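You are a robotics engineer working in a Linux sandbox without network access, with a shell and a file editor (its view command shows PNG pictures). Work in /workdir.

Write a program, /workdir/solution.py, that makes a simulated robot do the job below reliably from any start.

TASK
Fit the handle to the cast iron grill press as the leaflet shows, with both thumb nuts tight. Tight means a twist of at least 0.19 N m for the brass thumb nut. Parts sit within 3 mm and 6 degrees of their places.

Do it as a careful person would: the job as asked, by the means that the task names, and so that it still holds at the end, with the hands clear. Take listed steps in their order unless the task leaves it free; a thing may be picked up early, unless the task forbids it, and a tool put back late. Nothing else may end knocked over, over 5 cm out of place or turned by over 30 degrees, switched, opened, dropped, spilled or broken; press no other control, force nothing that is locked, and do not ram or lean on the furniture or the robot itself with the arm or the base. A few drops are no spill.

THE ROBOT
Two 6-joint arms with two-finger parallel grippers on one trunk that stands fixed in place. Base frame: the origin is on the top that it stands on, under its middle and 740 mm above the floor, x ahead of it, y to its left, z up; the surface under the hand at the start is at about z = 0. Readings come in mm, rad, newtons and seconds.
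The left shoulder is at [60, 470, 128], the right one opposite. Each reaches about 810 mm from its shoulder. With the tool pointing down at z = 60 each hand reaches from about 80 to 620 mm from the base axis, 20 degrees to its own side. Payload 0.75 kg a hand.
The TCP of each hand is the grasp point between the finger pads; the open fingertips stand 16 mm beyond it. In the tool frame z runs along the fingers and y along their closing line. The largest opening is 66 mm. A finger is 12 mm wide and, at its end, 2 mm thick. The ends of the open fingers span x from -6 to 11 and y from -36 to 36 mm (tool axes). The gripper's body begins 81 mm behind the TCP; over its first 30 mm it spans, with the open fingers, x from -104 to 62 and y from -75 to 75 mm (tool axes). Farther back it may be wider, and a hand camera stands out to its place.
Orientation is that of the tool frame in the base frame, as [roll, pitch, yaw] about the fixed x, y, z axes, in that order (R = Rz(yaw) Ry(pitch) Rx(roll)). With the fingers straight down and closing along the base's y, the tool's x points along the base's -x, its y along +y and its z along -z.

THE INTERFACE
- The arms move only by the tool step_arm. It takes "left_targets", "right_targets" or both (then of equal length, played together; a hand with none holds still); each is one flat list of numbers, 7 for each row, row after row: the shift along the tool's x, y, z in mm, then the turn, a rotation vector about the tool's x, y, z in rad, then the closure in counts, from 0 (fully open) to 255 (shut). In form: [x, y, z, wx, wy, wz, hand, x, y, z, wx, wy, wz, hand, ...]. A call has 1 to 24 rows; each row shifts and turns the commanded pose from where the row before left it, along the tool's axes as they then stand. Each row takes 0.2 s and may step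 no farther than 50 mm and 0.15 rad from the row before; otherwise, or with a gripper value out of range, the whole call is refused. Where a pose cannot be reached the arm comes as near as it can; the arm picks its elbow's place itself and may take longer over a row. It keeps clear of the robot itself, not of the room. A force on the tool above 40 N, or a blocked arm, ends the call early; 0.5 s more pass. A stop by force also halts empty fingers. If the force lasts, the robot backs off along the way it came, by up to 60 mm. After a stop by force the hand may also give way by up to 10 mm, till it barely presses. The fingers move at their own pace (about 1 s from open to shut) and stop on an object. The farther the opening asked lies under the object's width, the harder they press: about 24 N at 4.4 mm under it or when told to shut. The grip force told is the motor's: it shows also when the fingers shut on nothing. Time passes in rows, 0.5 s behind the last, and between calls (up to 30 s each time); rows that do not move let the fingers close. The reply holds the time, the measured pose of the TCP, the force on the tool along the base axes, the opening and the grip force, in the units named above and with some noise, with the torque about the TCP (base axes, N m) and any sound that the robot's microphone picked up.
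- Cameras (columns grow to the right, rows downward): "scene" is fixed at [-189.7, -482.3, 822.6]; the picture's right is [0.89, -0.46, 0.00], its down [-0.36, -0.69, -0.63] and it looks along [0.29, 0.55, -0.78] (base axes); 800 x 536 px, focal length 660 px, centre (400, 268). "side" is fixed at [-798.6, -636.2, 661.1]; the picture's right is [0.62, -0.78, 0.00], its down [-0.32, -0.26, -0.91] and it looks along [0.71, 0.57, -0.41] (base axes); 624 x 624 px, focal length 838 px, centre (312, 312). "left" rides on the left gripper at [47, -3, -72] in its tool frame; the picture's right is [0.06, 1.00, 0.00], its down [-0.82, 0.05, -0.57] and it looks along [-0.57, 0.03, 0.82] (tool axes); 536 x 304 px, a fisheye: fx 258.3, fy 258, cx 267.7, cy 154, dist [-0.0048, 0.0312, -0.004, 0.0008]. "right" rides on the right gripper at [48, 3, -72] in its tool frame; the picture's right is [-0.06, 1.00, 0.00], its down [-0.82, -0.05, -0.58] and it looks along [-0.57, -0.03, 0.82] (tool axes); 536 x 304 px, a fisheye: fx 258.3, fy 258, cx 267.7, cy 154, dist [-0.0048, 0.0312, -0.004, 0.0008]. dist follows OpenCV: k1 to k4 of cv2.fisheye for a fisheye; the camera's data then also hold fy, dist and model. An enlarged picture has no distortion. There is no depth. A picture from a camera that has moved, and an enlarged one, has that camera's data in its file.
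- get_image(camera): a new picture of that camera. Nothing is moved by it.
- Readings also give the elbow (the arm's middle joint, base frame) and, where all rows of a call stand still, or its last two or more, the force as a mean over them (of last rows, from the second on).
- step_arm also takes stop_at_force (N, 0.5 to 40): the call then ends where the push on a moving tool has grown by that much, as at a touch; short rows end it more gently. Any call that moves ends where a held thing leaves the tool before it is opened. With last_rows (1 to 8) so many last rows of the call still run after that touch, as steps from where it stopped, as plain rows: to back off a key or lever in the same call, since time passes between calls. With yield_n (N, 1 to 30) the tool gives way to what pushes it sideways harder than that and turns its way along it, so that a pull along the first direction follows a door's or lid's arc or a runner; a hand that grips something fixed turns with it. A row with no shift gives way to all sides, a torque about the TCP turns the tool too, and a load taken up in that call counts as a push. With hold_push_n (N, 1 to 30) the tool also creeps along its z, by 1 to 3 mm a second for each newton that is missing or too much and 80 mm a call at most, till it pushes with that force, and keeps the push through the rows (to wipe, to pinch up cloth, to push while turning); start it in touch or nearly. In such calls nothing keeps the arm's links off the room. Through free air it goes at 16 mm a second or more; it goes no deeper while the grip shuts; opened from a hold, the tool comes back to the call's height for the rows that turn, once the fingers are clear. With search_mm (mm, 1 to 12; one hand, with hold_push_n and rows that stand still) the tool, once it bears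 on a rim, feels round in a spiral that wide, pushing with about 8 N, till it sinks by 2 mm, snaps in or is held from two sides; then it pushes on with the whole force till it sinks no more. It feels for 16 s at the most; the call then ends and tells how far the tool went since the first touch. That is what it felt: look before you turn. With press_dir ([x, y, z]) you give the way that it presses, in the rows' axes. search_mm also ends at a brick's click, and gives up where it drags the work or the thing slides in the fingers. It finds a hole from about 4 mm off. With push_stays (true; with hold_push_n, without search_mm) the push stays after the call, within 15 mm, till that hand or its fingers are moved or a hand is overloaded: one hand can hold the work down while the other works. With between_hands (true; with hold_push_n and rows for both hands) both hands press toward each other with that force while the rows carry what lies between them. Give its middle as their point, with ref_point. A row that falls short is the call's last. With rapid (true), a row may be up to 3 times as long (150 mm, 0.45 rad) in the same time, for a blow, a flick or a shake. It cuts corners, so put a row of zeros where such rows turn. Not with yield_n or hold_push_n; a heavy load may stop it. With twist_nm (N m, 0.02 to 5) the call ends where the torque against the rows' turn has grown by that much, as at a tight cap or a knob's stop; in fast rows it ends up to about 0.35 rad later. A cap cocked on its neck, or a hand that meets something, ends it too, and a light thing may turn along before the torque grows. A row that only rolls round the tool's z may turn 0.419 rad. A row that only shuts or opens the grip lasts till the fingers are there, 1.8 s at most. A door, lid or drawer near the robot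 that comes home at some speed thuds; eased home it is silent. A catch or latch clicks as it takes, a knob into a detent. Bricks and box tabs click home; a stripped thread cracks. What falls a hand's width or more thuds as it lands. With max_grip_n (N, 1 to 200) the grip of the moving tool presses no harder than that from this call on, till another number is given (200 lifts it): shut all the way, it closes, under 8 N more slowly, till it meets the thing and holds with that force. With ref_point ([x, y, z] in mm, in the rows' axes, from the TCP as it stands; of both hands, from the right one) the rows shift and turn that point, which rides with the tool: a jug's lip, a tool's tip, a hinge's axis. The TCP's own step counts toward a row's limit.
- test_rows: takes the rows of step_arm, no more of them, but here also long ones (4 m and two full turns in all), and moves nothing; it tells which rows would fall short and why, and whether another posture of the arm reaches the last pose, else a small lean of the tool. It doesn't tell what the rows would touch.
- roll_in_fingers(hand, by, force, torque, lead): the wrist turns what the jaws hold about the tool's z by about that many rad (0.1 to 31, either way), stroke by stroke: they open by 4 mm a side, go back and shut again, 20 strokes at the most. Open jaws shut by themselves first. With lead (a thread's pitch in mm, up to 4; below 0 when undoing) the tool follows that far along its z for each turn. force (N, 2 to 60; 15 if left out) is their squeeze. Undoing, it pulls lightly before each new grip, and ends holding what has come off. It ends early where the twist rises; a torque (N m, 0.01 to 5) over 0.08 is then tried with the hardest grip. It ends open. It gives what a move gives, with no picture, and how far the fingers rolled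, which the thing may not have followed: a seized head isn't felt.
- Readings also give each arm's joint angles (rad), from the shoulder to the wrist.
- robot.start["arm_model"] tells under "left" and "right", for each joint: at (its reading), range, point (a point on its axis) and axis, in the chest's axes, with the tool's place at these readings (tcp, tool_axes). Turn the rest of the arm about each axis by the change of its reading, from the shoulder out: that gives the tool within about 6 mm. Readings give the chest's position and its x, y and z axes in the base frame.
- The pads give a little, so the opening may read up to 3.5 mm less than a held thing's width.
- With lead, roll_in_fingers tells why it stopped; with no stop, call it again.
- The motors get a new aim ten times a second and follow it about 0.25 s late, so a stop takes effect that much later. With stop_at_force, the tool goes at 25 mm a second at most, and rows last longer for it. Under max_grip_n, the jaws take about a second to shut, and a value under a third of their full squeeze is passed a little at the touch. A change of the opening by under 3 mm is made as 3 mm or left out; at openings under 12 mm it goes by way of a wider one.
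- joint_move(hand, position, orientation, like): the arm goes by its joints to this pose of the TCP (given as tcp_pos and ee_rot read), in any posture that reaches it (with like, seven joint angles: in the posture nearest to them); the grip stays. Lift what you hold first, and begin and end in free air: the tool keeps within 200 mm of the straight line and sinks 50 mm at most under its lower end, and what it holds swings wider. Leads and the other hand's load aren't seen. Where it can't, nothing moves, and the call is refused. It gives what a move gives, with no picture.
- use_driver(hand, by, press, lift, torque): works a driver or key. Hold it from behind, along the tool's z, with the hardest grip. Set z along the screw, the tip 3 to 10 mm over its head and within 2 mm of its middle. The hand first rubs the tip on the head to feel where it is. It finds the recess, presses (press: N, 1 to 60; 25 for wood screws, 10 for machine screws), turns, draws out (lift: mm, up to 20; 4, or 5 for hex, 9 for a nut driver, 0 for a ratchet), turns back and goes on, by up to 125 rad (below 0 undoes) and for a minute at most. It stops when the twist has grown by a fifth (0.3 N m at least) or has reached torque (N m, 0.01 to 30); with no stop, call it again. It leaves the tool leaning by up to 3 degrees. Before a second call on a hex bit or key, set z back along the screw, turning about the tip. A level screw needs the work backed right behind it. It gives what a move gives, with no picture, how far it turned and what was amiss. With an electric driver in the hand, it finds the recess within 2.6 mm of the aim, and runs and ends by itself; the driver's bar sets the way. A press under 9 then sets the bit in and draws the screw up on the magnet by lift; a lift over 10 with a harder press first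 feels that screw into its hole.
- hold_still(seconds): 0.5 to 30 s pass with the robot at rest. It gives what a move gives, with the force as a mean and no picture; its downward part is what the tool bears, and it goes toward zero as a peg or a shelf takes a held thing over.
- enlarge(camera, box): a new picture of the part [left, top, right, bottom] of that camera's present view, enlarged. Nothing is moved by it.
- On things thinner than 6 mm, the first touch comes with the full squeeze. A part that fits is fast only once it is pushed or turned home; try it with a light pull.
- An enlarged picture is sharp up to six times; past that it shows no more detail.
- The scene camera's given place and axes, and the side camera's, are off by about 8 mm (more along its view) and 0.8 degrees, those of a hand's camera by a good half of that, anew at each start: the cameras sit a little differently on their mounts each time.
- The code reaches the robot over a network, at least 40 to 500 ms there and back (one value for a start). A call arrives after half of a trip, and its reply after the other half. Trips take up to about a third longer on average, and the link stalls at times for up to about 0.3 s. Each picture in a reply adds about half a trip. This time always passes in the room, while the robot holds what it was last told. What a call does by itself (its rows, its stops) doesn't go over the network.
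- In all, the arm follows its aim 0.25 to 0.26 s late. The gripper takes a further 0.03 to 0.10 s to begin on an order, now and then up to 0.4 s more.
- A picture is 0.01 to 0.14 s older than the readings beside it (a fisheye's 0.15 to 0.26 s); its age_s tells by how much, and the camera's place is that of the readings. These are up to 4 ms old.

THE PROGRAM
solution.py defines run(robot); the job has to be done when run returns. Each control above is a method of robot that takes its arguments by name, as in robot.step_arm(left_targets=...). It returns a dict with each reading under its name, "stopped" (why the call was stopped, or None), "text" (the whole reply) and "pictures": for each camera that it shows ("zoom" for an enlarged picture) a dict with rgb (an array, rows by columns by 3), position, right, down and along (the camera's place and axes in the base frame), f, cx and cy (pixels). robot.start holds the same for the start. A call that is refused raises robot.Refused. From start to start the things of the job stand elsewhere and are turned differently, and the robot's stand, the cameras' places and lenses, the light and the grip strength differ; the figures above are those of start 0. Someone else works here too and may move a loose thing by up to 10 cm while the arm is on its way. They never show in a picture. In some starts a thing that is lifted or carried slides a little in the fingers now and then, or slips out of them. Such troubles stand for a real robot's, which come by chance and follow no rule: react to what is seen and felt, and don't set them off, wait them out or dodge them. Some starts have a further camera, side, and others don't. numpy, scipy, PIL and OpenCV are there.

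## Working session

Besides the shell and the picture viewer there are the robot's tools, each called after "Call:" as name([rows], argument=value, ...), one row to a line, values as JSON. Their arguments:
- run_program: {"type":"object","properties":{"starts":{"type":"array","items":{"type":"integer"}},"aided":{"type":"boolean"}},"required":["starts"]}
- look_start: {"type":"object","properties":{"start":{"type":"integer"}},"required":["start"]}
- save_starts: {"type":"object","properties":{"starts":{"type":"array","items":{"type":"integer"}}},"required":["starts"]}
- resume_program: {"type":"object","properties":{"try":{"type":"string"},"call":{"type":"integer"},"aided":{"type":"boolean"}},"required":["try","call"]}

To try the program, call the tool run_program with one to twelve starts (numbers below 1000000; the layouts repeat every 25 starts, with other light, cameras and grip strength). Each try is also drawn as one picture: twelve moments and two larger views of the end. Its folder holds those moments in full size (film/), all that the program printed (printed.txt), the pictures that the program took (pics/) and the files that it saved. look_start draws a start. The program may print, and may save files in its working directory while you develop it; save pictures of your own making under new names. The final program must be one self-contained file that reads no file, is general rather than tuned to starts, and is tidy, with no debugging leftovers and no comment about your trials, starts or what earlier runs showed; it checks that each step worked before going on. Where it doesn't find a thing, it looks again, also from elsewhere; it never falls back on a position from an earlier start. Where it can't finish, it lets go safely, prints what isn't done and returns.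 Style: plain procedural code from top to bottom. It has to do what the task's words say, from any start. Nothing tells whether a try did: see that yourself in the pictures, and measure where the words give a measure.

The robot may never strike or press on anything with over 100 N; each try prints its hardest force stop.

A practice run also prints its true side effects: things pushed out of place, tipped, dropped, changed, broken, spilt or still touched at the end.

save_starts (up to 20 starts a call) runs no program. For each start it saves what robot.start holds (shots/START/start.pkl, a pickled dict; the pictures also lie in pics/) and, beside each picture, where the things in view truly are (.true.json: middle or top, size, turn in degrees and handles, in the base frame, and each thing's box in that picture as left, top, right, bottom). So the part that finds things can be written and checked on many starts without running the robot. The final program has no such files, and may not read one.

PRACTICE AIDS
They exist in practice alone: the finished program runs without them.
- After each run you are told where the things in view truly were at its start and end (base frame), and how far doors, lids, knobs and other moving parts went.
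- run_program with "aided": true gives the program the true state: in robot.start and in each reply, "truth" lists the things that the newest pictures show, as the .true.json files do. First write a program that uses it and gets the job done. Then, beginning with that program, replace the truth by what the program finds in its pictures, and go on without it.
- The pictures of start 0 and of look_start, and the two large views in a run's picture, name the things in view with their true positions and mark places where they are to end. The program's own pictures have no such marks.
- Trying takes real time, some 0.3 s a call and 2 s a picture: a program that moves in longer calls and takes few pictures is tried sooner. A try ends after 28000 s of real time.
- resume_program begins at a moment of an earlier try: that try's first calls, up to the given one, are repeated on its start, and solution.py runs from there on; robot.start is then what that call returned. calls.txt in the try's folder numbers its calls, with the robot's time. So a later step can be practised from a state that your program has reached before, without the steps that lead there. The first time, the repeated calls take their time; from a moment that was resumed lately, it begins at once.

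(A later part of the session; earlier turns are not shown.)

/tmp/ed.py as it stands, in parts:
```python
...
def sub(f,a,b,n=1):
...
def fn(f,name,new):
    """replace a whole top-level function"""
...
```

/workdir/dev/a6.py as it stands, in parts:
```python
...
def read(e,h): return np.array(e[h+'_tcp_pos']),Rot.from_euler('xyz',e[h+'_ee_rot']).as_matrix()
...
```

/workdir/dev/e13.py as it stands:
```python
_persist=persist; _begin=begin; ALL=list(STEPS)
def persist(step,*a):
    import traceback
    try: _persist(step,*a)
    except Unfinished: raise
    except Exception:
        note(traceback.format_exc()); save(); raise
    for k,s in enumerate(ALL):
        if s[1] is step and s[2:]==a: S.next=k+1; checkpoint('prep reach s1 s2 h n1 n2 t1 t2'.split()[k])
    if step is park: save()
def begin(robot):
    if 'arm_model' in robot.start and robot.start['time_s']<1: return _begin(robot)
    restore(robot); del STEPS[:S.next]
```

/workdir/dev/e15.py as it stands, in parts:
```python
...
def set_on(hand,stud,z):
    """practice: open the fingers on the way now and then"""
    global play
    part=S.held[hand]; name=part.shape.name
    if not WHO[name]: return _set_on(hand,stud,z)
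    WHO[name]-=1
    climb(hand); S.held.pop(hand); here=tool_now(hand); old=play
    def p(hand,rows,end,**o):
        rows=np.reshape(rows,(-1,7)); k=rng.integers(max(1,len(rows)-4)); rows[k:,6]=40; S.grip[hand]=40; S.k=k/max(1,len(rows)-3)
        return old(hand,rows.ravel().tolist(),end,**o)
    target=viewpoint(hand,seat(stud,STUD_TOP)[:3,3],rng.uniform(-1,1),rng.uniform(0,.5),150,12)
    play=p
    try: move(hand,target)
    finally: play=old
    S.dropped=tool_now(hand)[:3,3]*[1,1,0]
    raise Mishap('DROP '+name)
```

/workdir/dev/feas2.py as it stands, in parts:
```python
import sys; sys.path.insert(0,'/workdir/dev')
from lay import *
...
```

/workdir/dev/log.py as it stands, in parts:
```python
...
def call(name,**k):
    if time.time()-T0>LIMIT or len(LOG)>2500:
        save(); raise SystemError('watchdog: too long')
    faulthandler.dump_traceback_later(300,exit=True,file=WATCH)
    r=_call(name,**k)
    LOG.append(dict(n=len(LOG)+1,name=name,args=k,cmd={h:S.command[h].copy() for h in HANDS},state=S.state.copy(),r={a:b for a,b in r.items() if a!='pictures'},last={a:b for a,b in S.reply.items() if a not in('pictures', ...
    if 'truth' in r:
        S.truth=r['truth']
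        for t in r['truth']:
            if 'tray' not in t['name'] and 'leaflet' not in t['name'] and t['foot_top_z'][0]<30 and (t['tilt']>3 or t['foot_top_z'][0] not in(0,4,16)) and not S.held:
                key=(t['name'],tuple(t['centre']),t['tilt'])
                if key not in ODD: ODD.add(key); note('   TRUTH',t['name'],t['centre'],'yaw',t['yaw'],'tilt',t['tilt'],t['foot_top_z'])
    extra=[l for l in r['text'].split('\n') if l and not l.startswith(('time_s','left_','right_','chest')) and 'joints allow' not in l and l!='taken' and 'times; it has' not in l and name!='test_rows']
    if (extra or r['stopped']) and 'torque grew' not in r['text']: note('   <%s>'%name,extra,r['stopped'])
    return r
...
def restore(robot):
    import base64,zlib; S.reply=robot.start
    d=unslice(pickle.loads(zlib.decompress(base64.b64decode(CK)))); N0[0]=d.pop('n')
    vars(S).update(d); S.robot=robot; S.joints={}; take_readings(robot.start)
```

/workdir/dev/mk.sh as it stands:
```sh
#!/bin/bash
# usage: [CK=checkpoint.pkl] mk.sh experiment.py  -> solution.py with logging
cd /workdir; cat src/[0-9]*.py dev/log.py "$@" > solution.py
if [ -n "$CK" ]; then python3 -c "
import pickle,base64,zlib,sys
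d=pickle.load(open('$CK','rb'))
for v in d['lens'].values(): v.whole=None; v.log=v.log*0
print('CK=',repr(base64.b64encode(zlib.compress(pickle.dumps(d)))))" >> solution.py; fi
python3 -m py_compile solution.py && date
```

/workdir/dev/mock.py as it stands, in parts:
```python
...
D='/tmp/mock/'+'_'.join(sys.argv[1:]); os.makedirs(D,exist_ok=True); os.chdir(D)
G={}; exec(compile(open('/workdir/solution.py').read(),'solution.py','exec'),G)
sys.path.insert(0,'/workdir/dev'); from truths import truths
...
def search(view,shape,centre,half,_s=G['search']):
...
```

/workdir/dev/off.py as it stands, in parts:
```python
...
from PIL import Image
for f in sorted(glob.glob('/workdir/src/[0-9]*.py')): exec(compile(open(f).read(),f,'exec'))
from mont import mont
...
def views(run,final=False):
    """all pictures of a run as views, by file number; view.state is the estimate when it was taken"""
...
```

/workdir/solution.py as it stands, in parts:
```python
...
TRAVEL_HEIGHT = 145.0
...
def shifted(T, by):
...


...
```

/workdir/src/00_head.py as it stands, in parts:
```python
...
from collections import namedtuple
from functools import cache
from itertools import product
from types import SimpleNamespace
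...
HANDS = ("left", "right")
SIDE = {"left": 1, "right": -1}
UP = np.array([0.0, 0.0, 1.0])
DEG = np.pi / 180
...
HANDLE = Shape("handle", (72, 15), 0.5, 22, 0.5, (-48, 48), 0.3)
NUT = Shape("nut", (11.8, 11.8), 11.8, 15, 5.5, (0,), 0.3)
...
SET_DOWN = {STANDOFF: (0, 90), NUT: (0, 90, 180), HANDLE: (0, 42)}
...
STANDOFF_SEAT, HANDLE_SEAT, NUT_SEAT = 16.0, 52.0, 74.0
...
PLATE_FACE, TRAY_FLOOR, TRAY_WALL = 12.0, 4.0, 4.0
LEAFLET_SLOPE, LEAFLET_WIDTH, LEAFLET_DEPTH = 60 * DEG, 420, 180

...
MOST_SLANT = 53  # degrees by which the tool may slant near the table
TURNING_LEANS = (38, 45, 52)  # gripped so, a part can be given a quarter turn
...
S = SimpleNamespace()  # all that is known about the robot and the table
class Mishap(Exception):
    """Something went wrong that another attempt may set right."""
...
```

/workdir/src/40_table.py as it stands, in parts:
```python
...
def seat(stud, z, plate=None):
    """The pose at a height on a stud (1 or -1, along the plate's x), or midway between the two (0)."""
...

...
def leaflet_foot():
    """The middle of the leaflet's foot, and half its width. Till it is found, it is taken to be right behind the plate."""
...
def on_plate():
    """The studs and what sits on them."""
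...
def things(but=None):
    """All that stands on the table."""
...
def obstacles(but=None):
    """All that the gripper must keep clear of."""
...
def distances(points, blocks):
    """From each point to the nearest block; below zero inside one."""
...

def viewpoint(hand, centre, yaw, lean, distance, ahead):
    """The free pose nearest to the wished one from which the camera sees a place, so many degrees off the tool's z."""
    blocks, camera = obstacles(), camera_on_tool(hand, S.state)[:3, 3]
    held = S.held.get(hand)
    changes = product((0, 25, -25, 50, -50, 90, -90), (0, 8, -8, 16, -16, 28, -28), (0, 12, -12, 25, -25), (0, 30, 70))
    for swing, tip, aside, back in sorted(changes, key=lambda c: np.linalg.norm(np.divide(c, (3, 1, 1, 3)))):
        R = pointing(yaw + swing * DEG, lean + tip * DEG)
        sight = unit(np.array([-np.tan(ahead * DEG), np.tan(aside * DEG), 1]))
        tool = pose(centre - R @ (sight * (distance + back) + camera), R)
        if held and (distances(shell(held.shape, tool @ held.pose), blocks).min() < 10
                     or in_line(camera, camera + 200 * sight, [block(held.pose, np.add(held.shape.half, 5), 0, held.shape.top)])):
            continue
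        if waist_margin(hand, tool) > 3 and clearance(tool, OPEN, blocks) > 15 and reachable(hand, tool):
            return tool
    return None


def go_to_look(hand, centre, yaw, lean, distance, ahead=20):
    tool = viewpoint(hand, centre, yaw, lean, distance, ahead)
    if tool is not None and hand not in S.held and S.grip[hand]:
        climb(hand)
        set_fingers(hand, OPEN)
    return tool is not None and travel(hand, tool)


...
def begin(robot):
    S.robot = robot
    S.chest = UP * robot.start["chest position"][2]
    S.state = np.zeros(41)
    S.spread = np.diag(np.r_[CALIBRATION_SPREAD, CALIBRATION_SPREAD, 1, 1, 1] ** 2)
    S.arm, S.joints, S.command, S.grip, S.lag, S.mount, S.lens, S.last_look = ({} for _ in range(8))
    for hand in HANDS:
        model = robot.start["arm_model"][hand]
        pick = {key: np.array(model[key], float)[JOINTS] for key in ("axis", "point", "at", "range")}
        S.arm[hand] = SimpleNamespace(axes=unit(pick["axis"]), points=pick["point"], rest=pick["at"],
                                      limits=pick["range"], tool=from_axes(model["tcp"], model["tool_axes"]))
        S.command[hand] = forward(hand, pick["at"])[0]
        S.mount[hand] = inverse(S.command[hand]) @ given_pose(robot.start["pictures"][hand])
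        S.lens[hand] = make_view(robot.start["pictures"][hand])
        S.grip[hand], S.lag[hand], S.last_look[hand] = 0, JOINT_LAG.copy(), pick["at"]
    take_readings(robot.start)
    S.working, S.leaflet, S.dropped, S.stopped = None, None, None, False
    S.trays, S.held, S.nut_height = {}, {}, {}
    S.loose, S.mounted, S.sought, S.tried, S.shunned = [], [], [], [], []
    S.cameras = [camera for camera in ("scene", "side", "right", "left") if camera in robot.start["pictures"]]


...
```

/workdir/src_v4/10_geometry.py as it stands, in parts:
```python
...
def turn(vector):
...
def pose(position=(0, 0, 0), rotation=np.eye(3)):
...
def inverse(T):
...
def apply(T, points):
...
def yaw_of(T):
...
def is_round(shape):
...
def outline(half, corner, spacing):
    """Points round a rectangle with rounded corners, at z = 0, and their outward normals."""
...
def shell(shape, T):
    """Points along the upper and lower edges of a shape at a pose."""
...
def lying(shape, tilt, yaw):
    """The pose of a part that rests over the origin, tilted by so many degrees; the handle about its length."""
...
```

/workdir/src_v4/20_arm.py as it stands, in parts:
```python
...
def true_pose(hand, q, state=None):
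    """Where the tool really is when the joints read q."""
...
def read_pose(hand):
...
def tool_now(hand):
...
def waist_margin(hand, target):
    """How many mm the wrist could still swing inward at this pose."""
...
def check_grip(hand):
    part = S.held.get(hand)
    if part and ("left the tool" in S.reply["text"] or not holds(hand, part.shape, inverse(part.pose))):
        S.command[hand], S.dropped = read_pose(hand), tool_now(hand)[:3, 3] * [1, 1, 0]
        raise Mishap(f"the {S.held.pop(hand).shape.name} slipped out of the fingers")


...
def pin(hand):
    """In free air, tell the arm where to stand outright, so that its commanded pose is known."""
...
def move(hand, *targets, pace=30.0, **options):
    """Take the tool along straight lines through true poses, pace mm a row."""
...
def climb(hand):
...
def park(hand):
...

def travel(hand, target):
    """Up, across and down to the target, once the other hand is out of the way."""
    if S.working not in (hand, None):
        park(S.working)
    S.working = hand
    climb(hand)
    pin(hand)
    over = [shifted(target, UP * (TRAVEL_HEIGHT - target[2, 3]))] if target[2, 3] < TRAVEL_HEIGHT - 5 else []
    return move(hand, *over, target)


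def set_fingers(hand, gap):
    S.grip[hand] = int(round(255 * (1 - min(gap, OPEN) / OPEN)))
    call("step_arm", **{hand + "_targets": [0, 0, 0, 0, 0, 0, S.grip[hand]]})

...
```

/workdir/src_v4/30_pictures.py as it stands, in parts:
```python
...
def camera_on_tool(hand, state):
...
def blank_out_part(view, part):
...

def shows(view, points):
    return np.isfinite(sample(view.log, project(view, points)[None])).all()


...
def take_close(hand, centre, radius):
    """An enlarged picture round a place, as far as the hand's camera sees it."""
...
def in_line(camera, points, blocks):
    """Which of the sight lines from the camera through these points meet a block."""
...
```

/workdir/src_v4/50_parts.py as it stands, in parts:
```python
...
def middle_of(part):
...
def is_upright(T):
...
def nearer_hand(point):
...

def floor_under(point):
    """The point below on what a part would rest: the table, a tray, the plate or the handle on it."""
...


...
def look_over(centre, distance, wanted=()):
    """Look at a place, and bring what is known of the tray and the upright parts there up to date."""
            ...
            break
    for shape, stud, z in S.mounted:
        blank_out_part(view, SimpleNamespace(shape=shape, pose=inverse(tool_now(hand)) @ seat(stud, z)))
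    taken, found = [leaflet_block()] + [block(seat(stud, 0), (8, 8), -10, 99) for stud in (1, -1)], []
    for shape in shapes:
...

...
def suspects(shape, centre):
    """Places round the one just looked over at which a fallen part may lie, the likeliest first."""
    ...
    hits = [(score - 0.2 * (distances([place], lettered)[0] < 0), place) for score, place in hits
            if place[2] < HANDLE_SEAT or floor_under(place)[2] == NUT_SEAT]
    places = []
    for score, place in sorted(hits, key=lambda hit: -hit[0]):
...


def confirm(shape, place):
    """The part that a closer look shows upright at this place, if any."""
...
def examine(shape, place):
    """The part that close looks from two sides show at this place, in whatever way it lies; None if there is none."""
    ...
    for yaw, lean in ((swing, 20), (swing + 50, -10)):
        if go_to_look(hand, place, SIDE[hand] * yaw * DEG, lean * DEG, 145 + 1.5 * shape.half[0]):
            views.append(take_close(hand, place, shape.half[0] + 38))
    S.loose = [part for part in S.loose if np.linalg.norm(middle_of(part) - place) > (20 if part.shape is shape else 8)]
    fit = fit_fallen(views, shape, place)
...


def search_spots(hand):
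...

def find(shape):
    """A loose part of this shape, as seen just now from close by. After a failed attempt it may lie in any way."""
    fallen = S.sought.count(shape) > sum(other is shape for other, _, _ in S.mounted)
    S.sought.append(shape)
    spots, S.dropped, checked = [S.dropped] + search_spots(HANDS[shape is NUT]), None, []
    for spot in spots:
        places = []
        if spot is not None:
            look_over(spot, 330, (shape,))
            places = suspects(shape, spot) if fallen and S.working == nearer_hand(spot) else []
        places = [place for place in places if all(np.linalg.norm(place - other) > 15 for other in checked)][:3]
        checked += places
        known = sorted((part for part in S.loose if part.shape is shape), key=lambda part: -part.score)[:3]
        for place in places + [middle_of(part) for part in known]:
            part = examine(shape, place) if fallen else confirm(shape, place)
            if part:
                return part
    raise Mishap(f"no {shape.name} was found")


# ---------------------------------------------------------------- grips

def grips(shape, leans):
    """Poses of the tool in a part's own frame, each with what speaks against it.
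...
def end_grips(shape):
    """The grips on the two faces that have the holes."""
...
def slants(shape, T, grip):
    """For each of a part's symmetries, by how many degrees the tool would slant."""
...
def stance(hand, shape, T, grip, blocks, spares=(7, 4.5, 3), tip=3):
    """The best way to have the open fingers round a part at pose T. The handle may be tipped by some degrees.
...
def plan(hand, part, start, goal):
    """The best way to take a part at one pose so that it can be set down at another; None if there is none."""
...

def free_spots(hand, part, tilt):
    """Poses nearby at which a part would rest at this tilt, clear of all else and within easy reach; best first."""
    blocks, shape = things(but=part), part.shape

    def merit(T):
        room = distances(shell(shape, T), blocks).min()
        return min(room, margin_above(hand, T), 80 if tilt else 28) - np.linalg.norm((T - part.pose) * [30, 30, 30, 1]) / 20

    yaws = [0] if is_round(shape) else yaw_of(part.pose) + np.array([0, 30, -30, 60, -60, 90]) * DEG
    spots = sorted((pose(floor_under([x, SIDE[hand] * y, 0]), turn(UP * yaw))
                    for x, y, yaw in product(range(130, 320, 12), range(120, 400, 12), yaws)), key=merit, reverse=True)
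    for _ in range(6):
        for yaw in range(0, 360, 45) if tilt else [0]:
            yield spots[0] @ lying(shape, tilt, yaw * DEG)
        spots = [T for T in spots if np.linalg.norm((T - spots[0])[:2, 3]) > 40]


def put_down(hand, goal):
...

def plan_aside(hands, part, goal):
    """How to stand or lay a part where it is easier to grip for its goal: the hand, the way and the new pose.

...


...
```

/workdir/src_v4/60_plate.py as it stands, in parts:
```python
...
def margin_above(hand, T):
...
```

View /tmp/m.png

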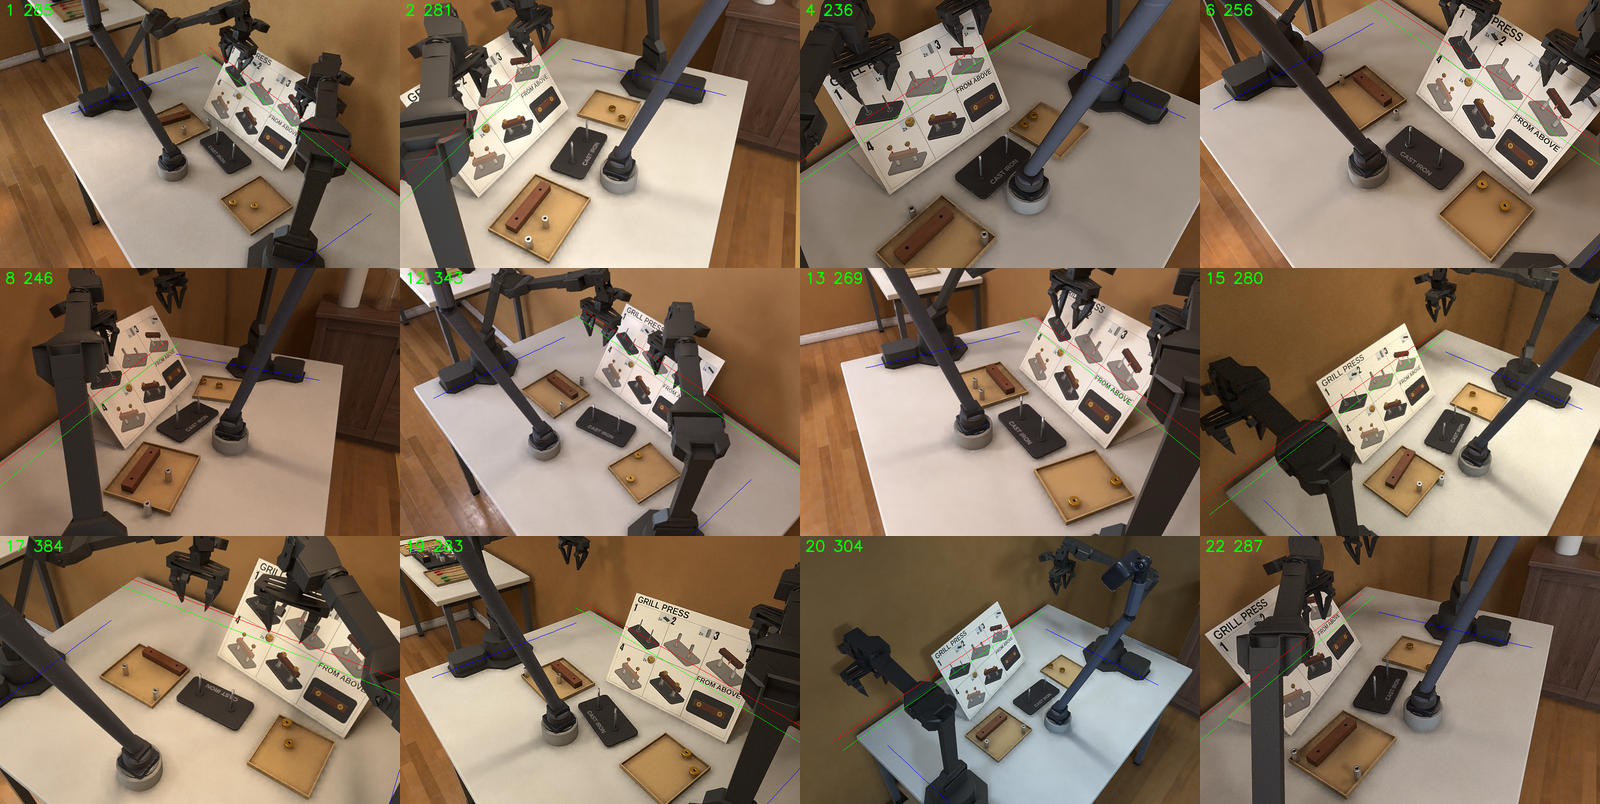

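```bash
cd /workdir; cat > /tmp/p.py <<'E'
import sys; sys.path.insert(0,'/workdir/dev')
from ed import *
sub('00_head.py','LEAFLET_SLOPE, LEAFLET_WIDTH, LEAFLET_DEPTH = 60 * DEG, 420, 180','LEAFLET_SLOPE, LEAFLET_WIDTH, LEAFLET_DEPTH = 60 * DEG, 420, 215')
sub('00_head.py','from functools import cache\nfrom itertools import product','from itertools import islice, product')
fn('50_parts.py','free_spots','''
def free_spots(hand, part, tilt):
    """Poses nearby at which a part would rest at this tilt, clear of all else and within easy reach; best first."""
    blocks, shape = things(but=part), part.shape

    def merit(T):
        room = distances(shell(shape, T), blocks).min()
        return min(room, margin_above(hand, T), 80 if tilt else 28) - np.linalg.norm((T - part.pose) * [30, 30, 30, 1]) / 20

    yaws = [0] if is_round(shape) else yaw_of(part.pose) + np.array([0, 30, -30, 60, -60, 90]) * DEG
    spots = sorted((pose(floor_under([x, SIDE[hand] * y, 0]), turn(UP * yaw))
                    for x, y, yaw in product(range(110, 340, 14), range(120, 470, 14), yaws)), key=merit, reverse=True)
    for _ in range(9):
        for yaw in range(0, 360, 30) if 0 < tilt < 180 else [0]:
            yield spots[0] @ lying(shape, tilt, yaw * DEG)
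        spots = [T for T in spots if np.linalg.norm((T - spots[0])[:2, 3]) > 50]
''')
fn('50_parts.py','plan_aside','''
def leads_on(hand, part, spot, goal):
    """Whether a part that is set aside at this pose can be taken to its goal, or turned further toward upright."""
    if spot[2, 2] < -0.9:
        blocks = obstacles(but=part)
        return any(stance(hand, NUT, spot, grip, blocks).room > 1 for grip, _ in grips(NUT, (135, -135)))
    upright = pose(floor_under(spot[:3, 3]))
    return part.shape is HANDLE and not is_upright(spot) or plan(hand, part, spot, goal) or (
        not is_upright(spot) and plan(hand, part, spot, upright))


def plan_aside(hands, part, goal):
    """How to stand or lay a part where it is easier to grip for its goal: the hand, the way and the new pose.

    Where nothing else will do, the fingers may brush what is beside the part.
    """
    shape, blocks, plans = part.shape, obstacles(but=part), []
    least = -1.5 if sum(other.shape is shape for other in S.loose) > 1 else -4.5
    leans = [side * lean for side in (1, -1) for lean in (0, 10, 20, 30, *TURNING_LEANS, 64, 77, 90)]
    choices = [*grips(shape, leans + [180 - lean for lean in leans] * is_round(shape)), *end_grips(shape)]
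    for tilt, hand in product(SET_DOWN[shape], hands):
        ways = [(cost, stance(hand, shape, part.pose, grip, blocks, tip=18)) for grip, cost in choices
                if slants(shape, lying(shape, tilt, 0), grip).min() < MOST_SLANT]
        ways = [way for _, way in sorted(ways, key=lambda item: item[0] - item[1].merit) if way.room > least][:6]
        moves = list(islice(((hand, way, spot) for way, spot in product(ways, free_spots(hand, part, tilt) if ways else ())
                             if stance(hand, shape, spot, way.grip, blocks, (4.5,)).room > 0), 16))
        rights_it = tilt < 180 and shape is NUT and part.pose[2, 2] < -0.5
        plans += list(islice((move for move in moves if leads_on(hand, part, move[2], goal)), 1)) or moves[:int(rights_it)]
        if plans and plans[-1][1].room > 0.8:
            break
    if not plans:
        part.score = 0
        raise Mishap(f"there is no way to grip the {shape.name}")
    return max(plans, key=lambda choice: choice[1].room)
''')
E
python3 /tmp/p.py; grep -n cache src/*.py; (python3 dev/feas2.py "[3,8,9,12,14,16,18,20]" > /tmp/f1.txt &  python3 dev/feas2.py "[4,5,6,13,15,17,19,21]" > /tmp/f2.txt; wait); cat /tmp/f1.txt /tmp/f2.txt
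```

```text
3 nut 180 [ 184. -239.   12.] yaw 192  ['r 1.3  [-48.  38.] ->90', 'direct r 3.4 [-90. -39.]'] 7
8 nut 180 [  81. -154.    8.] yaw 176  ['r 1.7  [-34.  20.] ->180', 'r 1.3  [ 0. 38.] ->90', 'direct r 1.5 [-60. -39.]'] 25
9 standoff 90 [128. 215.  12.] yaw 7  ['l 4.3 end [7. 0.] ->90', 'direct l 1.6 [-90. -52.]'] 7
12 nut 0 [ 254. -169.    8.] yaw 269  ['direct r 4.8 [-61.   0.]'] 0
14 standoff 90 [  8. 135.   8.] yaw 220  ['l -1.6 end [-140.  -45.] ->90', 'direct l 1.6 [-90. -52.]'] 4
16 nut 90 [233. -14.  24.] yaw 322 rolled ['r 2.9 end [142. -15.] ->90', 'direct r 4.1 [150. -52.]'] 7
18 handle 90 [138.  77.  15.] yaw 226  ['l 1.6 end [46.  0.] ->42', 'direct l 5.5 [106.  18.]'] 5
20 handle 0 [150. -57.  23.] yaw 21  ['r -2.3  [21.  0.] ->0', 'direct r 5.5 [21.  0.]'] 20
4 nut 180 [  96. -173.   12.] yaw 322  ['r 1.7  [-8. 20.] ->180', 'r 1.3  [-60.  38.] ->90', 'direct r 4.1 [120. -52.]'] 24
5 nut 180 [216. -88.   7.] yaw 164  ['r 2.0  [-76.  10.] ->180', 'r 1.3  [ 0. 38.] ->90', 'direct r 4.6 [-90. -38.]'] 27
6 standoff 90 [200. 135.  12.] yaw 173  ['l -0.9 end [-7.  0.] ->90', 'direct l 1.6 [-90. -52.]'] 15
13 handle 90 [127. 125.  19.] yaw 12  ['FAIL'] 1
15 handle 90 [144.  23.  27.] yaw 59  ['l -1.1 end [59. -0.] ->42', 'direct l 5.5 [ -1. -18.]'] 13
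17 nut 180 [ 199. -174.    8.] yaw 245  ['r 2.5  [80. -0.] ->180', 'r 1.3  [-15.  38.] ->90', 'direct r 4.1 [ 90. -52.]'] 25
19 nut 180 [ 156. -119.   20.] yaw 8  ['r 1.3  [-52.  38.] ->90', 'direct r 4.3 [-90. -45.]'] 6
21 standoff 90 [174. 133.   8.] yaw 97 rolled ['l 4.8 end [-83.  -0.] ->90', 'l 1.5  [90. 38.] ->0', 'direct l 5.5 [ -0. -18.]'] 9
```

```bash
cd /workdir; cat > /tmp/p.py <<'E'
import sys; sys.path.insert(0,'/workdir/dev')
from ed import *
sub('40_table.py','''def viewpoint(hand, centre, yaw, lean, distance, ahead):
    """The free pose nearest to the wished one from which the camera sees a place, so many degrees off the tool's z."""
    blocks, camera = obstacles(), camera_on_tool(hand, S.state)[:3, 3]
    held = S.held.get(hand)
''','''def viewpoint(hand, centre, yaw, lean, distance, ahead, past):
    """The free pose nearest to the wished one from which the camera sees a place past some blocks.

    The place is to lie so many degrees off the tool's z.
    """
    blocks, camera = obstacles(), camera_on_tool(hand, S.state)[:3, 3]
    held, around = S.held.get(hand), centre + outline((10, 10), 10, 8)[0]
''')
sub('40_table.py','''            continue
        if waist_margin(hand, tool) > 3 and''','''            continue
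        if in_line(apply(tool, camera), around, past).mean() > 0.3:
            continue
        if waist_margin(hand, tool) > 3 and''')
sub('40_table.py','''def go_to_look(hand, centre, yaw, lean, distance, ahead=20):
    tool = viewpoint(hand, centre, yaw, lean, distance, ahead)''','''def go_to_look(hand, centre, yaw, lean, distance, ahead=20, past=()):
    tool = viewpoint(hand, centre, yaw, lean, distance, ahead, past)''')
sub('30_pictures.py','''def shows(view, points):''','''def blank_out_mounted(view):
    """Mark as unseen the parts that are on the plate already, and what lies behind them."""
    for shape, stud, z in S.mounted:
        blank_out_part(view, SimpleNamespace(shape=shape, pose=inverse(true_pose(view.hand, view.q)) @ seat(stud, z)))


def shows(view, points):''')
sub('50_parts.py','''    for shape, stud, z in S.mounted:
        blank_out_part(view, SimpleNamespace(shape=shape, pose=inverse(tool_now(hand)) @ seat(stud, z)))
    taken, found''','''    blank_out_mounted(view)
    taken, found''')
sub('50_parts.py','''        if go_to_look(hand, place, SIDE[hand] * yaw * DEG, lean * DEG, 145 + 1.5 * shape.half[0]):
            views.append(take_close(hand, place, shape.half[0] + 38))
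''','''        if go_to_look(hand, place, SIDE[hand] * yaw * DEG, lean * DEG, 145 + 1.5 * shape.half[0], past=on_plate()[2:]):
            views.append(take_close(hand, place, shape.half[0] + 38))
            if place[2] < HANDLE_SEAT:
                blank_out_mounted(views[-1])
''')
sub('50_parts.py','''            if place[2] < HANDLE_SEAT or floor_under(place)[2] == NUT_SEAT]
''','''            if (place[2] < HANDLE_SEAT or floor_under(place)[2] == NUT_SEAT) and distances([place], known)[0] > 0
            and place[0] < leaflet_foot()[0][0, 3] + 110]
''')
fn('50_parts.py','find','''
def find(shape):
    """A loose part of this shape, as seen just now from close by. After a failed attempt it may lie in any way."""
    fallen = S.sought.count(shape) > sum(other is shape for other, _, _ in S.mounted)
    S.sought.append(shape)
    for spot in [None] * (S.checked is not None) + S.drops[-1:] * 2 + search_spots(HANDS[shape is NUT]):
        S.checked, places = S.checked or [], []
        if spot is not None:
            before = [middle_of(part) for part in S.loose]
            places = apart([middle_of(part) for part in look_over(spot, 330, (shape,)) if part.shape is shape], before)
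            if fallen and S.working == nearer_hand(spot):
                places += apart(suspects(shape, spot), S.checked)[:3]
        known = sorted((part for part in S.loose if part.shape is shape), key=lambda part: -part.score)[:3]
        for place in places + apart([middle_of(part) for part in known], places):
            part = examine(shape, place) if fallen else confirm(shape, place)
            if part:
                return part
            S.checked.append(place)
    S.checked = []
    raise Mishap(f"no {shape.name} was found")
''')
sub('50_parts.py','''def floor_under(point):''','''def apart(places, others):
    """The places that are not among the others."""
    return [place for place in places if all(np.linalg.norm(place - other) > 15 for other in others)]


def floor_under(point):''')
sub('20_arm.py','''        S.command[hand], S.dropped = read_pose(hand), tool_now(hand)[:3, 3] * [1, 1, 0]
''','''        S.command[hand], S.checked = read_pose(hand), None
        S.drops.append(tool_now(hand)[:3, 3] * [1, 1, 0])
''')
sub('40_table.py','''    S.working, S.leaflet, S.dropped, S.stopped = None, None, None, False
''','''    S.working, S.leaflet, S.stopped = None, None, False
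''')
sub('40_table.py','''    S.loose, S.mounted, S.sought, S.tried, S.shunned = [], [], [], [], []
''','''    S.loose, S.mounted, S.sought, S.tried, S.shunned, S.drops, S.checked = ([] for _ in range(7))
''')
E
python3 /tmp/p.py; for d in runs/02[34]_*; do echo $d $(grep -c MISHAP $d/notes.txt); grep -E "MISHAP|TRUTH" $d/notes.txt | cut -c1-130 | head -6; done
```

```text
runs/023_start302 10
[83 188s]    TRUTH black keeper bar [55.0, 218.0, -269.0] yaw -90.0 tilt 0 [-276.0, -262.0]
[84 191s]    TRUTH black keeper bar [55.0, 263.0, -269.0] yaw -90.0 tilt 0 [-276.0, -262.0]
[84 191s]    TRUTH notched side rail [55.0, 308.0, -256.0] yaw 0.0 tilt 0 [-276.0, -236.0]
[98 223s]    TRUTH notched side rail [55.0, 353.0, -256.0] yaw 0.0 tilt 0 [-276.0, -236.0]
[110 243s] MISHAP the standoff slipped out of the fingers
[111 244s]    TRUTH steel standoff [99.0, 224.0, 12.0] yaw 13.0 tilt 90 [1.0, 22.0]
runs/023_start303 8
[172 343s] MISHAP the standoff slipped out of the fingers
[173 344s]    TRUTH steel standoff [219.0, -17.0, 20.0] yaw -128.0 tilt 90 [9.0, 31.0]
[207 421s] MISHAP no standoff was found
[237 495s] MISHAP no standoff was found
[267 568s] MISHAP no standoff was found
[297 641s] MISHAP no standoff was found
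runs/023_start304 1
[387 780s] MISHAP a nut is not where it was
runs/023_start306 3
[428 722s] MISHAP a nut is not where it was
[457 760s] MISHAP a nut is not where it was
[489 802s] MISHAP a nut is not where it was
runs/023_start307 0
runs/023_start308 10
[141 287s] MISHAP the standoff is not seen in the fingers as it should be
[144 294s] MISHAP the standoff slipped out of the fingers
[145 296s]    TRUTH steel standoff [90.0, 239.0, 12.0] yaw -44.0 tilt 90 [2.0, 22.0]
[212 429s] MISHAP no standoff was found
[242 500s] MISHAP no standoff was found
[272 573s] MISHAP no standoff was found
runs/023_start311 0
runs/023_start314 1
[145 312s] MISHAP the standoff slipped out of the fingers
runs/023_start315 1
[411 683s] MISHAP a nut is not where it was
runs/023_start317 2
[13 27s]    TRUTH sausage roller frame [155.0, -75.0, -253.0] yaw -90.0 tilt 0 [-280.0, -226.0]
[79 169s]    TRUTH notched side rail [155.0, 308.0, -256.0] yaw 0.0 tilt 0 [-276.0, -236.0]
[79 169s]    TRUTH black keeper bar [155.0, 218.0, -269.0] yaw -90.0 tilt 0 [-276.0, -262.0]
[79 169s]    TRUTH black keeper bar [155.0, 263.0, -269.0] yaw -90.0 tilt 0 [-276.0, -262.0]
[79 169s]    TRUTH notched side rail [155.0, 353.0, -256.0] yaw 0.0 tilt 0 [-276.0, -236.0]
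[343 593s] MISHAP a nut is not where it was
runs/023_start319 8
[169 311s] MISHAP a stud is not where it was
[199 368s] MISHAP a stud is not where it was
[231 428s] MISHAP a stud is not where it was
[260 484s] MISHAP a stud is not where it was
[290 542s] MISHAP a stud is not where it was
[320 599s] MISHAP a stud is not where it was
runs/023_start322 5
[224 465s] MISHAP the fingers did not shut on the nut as they should
[239 501s] MISHAP the fingers did not shut on the nut as they should
[254 538s] MISHAP the fingers did not shut on the nut as they should
[269 574s] MISHAP the fingers did not shut on the nut as they should
[287 615s] MISHAP the fingers did not shut on the nut as they should
[302 646s]    TRUTH brass thumb nut [48.0, -195.0, 13.0] yaw 20.0 tilt 4 [4.0, 22.0]
runs/024_start302 2
[102 200s] MISHAP the nut slipped out of the fingers
[146 276s]    TRUTH brass thumb nut [115.0, -153.0, 11.0] yaw -12.0 tilt 90 [-5.0, 28.0]
[162 308s]    TRUTH notched side rail [55.0, 308.0, -256.0] yaw 0.0 tilt 0 [-276.0, -236.0]
[162 308s]    TRUTH black keeper bar [55.0, 218.0, -269.0] yaw -90.0 tilt 0 [-276.0, -262.0]
[162 308s]    TRUTH black keeper bar [55.0, 263.0, -269.0] yaw -90.0 tilt 0 [-276.0, -262.0]
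[162 308s]    TRUTH notched side rail [55.0, 353.0, -256.0] yaw 0.0 tilt 0 [-276.0, -236.0]
runs/024_start303 2
[127 236s]    TRUTH brass thumb nut [24.0, -159.0, 12.0] yaw 4.0 tilt 90 [0.0, 23.0]
[128 237s]    TRUTH brass thumb nut [25.0, -158.0, 11.0] yaw 4.0 tilt 90 [0.0, 23.0]
[179 325s] MISHAP the standoff slipped out of the fingers
[207 370s] MISHAP there is no way to grip the handle
runs/024_start304 1
[107 217s]    TRUTH brass thumb nut [141.0, -99.0, 23.0] yaw -130.0 tilt 90 [9.0, 38.0]
[218 444s]    TRUTH steel standoff [225.0, 78.0, 8.0] yaw -3.0 tilt 90 [0.0, 15.0]
[247 496s]    TRUTH steel standoff [166.0, 214.0, 8.0] yaw -7.0 tilt 90 [-3.0, 19.0]
[263 528s] MISHAP there is no way to grip the handle
runs/024_start306 1
[128 213s]    TRUTH brass thumb nut [167.0, -122.0, 20.0] yaw 156.0 tilt 0 [12.0, 27.0]
[145 236s]    TRUTH brass thumb nut [167.0, -121.0, 20.0] yaw 155.0 tilt 0 [12.0, 27.0]
[149 244s]    TRUTH brass thumb nut [168.0, -123.0, 20.0] yaw 146.0 tilt 0 [12.0, 27.0]
[172 285s]    TRUTH steel standoff [166.0, -5.0, 20.0] yaw -15.0 tilt 90 [9.0, 31.0]
[209 340s] MISHAP there is no way to grip the handle
runs/024_start307 1
[130 216s]    TRUTH brass thumb nut [122.0, -214.0, 12.0] yaw 52.0 tilt 180 [4.0, 19.0]
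[165 271s]    TRUTH brass thumb nut [186.0, -153.0, 9.0] yaw -9.0 tilt 14 [-2.0, 20.0]
[214 346s]    TRUTH steel standoff [53.0, 191.0, 15.0] yaw -88.0 tilt 60 [0.0, 31.0]
[231 375s] MISHAP there is no way to grip the handle
runs/024_start308 1
[153 279s]    TRUTH brass thumb nut [160.0, -114.0, 20.0] yaw -112.0 tilt 0 [12.0, 27.0]
[192 340s] MISHAP the standoff slipped out of the fingers
[216 386s]    TRUTH wooden press handle [166.0, 143.0, 21.0] yaw -62.0 tilt 5 [4.0, 38.0]
runs/024_start311 0
[168 285s]    TRUTH steel standoff [245.0, 107.0, 8.0] yaw 139.0 tilt 90 [-2.0, 18.0]
runs/024_start314 2
[100 221s]    TRUTH brass thumb nut [176.0, -87.0, 20.0] yaw -60.0 tilt 180 [12.0, 27.0]
[120 259s] MISHAP the nut is no longer where it was
[130 277s] MISHAP the nut is no longer where it was
[167 348s]    TRUTH steel standoff [128.0, 126.0, 18.0] yaw 154.0 tilt 115 [1.0, 36.0]
[193 402s]    TRUTH wooden press handle [170.0, 77.0, 17.0] yaw 15.0 tilt 26 [0.0, 33.0]
[193 402s]    TRUTH steel standoff [123.0, 150.0, 12.0] yaw 177.0 tilt 90 [1.0, 22.0]
runs/024_start315 2
[105 178s]    TRUTH brass thumb nut [104.0, -235.0, 12.0] yaw -49.0 tilt 180 [4.0, 19.0]
[135 223s]    TRUTH brass thumb nut [104.0, -236.0, 12.0] yaw -49.0 tilt 180 [4.0, 19.0]
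[135 223s]    TRUTH brass thumb nut [160.0, -172.0, 11.0] yaw -158.0 tilt 90 [-3.0, 26.0]
[155 253s] MISHAP the nut is no longer where it was
[200 323s] MISHAP there is no way to grip the handle
runs/024_start317 0
[11 21s]    TRUTH sausage roller frame [155.0, -75.0, -253.0] yaw -90.0 tilt 0 [-280.0, -226.0]
[124 224s]    TRUTH brass thumb nut [240.0, -226.0, 12.0] yaw 38.0 tilt 180 [4.0, 19.0]
[161 293s]    TRUTH notched side rail [155.0, 308.0, -256.0] yaw 0.0 tilt 0 [-276.0, -236.0]
[161 293s]    TRUTH black keeper bar [155.0, 218.0, -269.0] yaw -90.0 tilt 0 [-276.0, -262.0]
[161 293s]    TRUTH black keeper bar [155.0, 263.0, -269.0] yaw -90.0 tilt 0 [-276.0, -262.0]
[161 293s]    TRUTH notched side rail [155.0, 353.0, -256.0] yaw 0.0 tilt 0 [-276.0, -236.0]
runs/024_start319 0
[163 292s]    TRUTH steel standoff [104.0, 162.0, 12.0] yaw -153.0 tilt 90 [2.0, 22.0]
runs/024_start322 2
[152 306s]    TRUTH brass thumb nut [177.0, -121.0, 20.0] yaw -123.0 tilt 180 [12.0, 27.0]
[180 357s] MISHAP the standoff slipped out of the fingers
[201 397s]    TRUTH steel standoff [85.0, 53.0, 8.0] yaw 57.0 tilt 90 [-2.0, 18.0]
[217 424s] MISHAP there is no way to grip the handle
```

```bash
cd /workdir; cat > /tmp/p.py <<'E'
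import sys; sys.path.insert(0,'/workdir/dev')
from ed import *
fn('20_arm.py','travel','''
def travel(hand, target):
    """Up, across and down to the target, once the other hand is out of the way; if need be, round the leaflet's end."""
    if S.working not in (hand, None):
        park(S.working)
    S.working = hand
    climb(hand)
    pin(hand)
    over = [shifted(target, UP * (TRAVEL_HEIGHT - target[2, 3]))] if target[2, 3] < TRAVEL_HEIGHT - 5 else []
    foot, half = leaflet_foot()
    ends = [(T, apply(inverse(foot), T[:3, 3])) for T in (tool_now(hand), (over + [target])[0])]
    corners = [shifted(T, -at[0] * foot[:3, 0]) for T, at in ends if at[0] > 20 and abs(at[1]) > half]
    return move(hand, *corners * (len(corners) == 1), *over, target)
''')
sub('20_arm.py','''        S.command[hand], S.checked = read_pose(hand), None
        S.drops.append(tool_now(hand)[:3, 3] * [1, 1, 0])
''','''        S.command[hand], S.checked = read_pose(hand), []
        S.drops, S.just_dropped = [tool_now(hand)[:3, 3] * [1, 1, 0]], True
''')
sub('40_table.py','''    S.working, S.leaflet, S.stopped = None, None, False
''','''    S.working, S.leaflet, S.stopped, S.just_dropped = None, None, False, False
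''')
sub('50_parts.py','''    for spot in [None] * (S.checked is not None) + S.drops[-1:] * 2 + search_spots(HANDS[shape is NUT]):
        S.checked, places = S.checked or [], []
''','''    for spot in [None] * (not S.just_dropped) + 2 * S.drops + search_spots(HANDS[shape is NUT]):
        S.just_dropped, places = False, []
''')
s=open('/workdir/dev/e15.py').read().replace("S.dropped=tool_now(hand)[:3,3]*[1,1,0]","S.checked=[]; S.drops,S.just_dropped=[tool_now(hand)[:3,3]*[1,1,0]],True").replace("150,12)","150,12,())")
open('/workdir/dev/e15.py','w').write(s)
s=open('/workdir/dev/log.py').read().replace("    vars(S).update(d); S.robot=robot;","    vars(S).update(dict(drops=[],checked=[],just_dropped=False)|d); S.robot=robot;").replace("t['foot_top_z'][0]<30 and","-30<t['foot_top_z'][0]<30 and")
open('/workdir/dev/log.py','w').write(s)
E
python3 /tmp/p.py; cat > dev/clean.py <<'E'
"""build solution.py from src without the development notes"""
import glob,re,ast,sys
s=''.join(open(f).read() for f in sorted(glob.glob('/workdir/src/[0-9]*.py')))
out=[l for l in s.split('\n') if not re.search(r'\bnote\(',l)]
s='\n'.join(out).rstrip('\n')+'\n'
s=re.sub(r'\n+(# -{20,})',r'\n\n\n\1',s); s=re.sub(r'\n{4,}','\n\n\n',s)
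ast.parse(s); open(sys.argv[1] if sys.argv[1:] else '/workdir/solution.py','w').write(s); print(len(s.split('\n')),'lines')
E
grep -n "dropped" dev/mock.py; dev/mk.sh dev/e13.py; dev/mocks.sh "4 0" 1 0
```

```text
70:        SLIPS[0]-=1; s=rng.random(); near=mid(part)*s+(1-s)*G['plate_pose']()[:3,3]; S.held.pop(hand); S.dropped=near*[1,1,0]; fall(part.shape,near); raise G['Mishap']('slipped')
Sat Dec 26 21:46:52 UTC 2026
0 The handle is fitted and both nuts are tight.|mock ran to its end after 288 moves|
4 The handle is fitted and both nuts are tight.|mock ran to its end after 346 moves|
```

```bash
cd /workdir; sed -i 's/S.dropped=near\*\[1,1,0\];/S.checked=[]; S.drops,S.just_dropped=[near*[1,1,0]],True;/' dev/mock.py; dev/mk.sh dev/e13.py; (nohup python3 dev/feas2.py "range(22,200)" > /tmp/f1.txt 2>&1 &) ; sleep 2
```

```text
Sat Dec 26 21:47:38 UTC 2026
```

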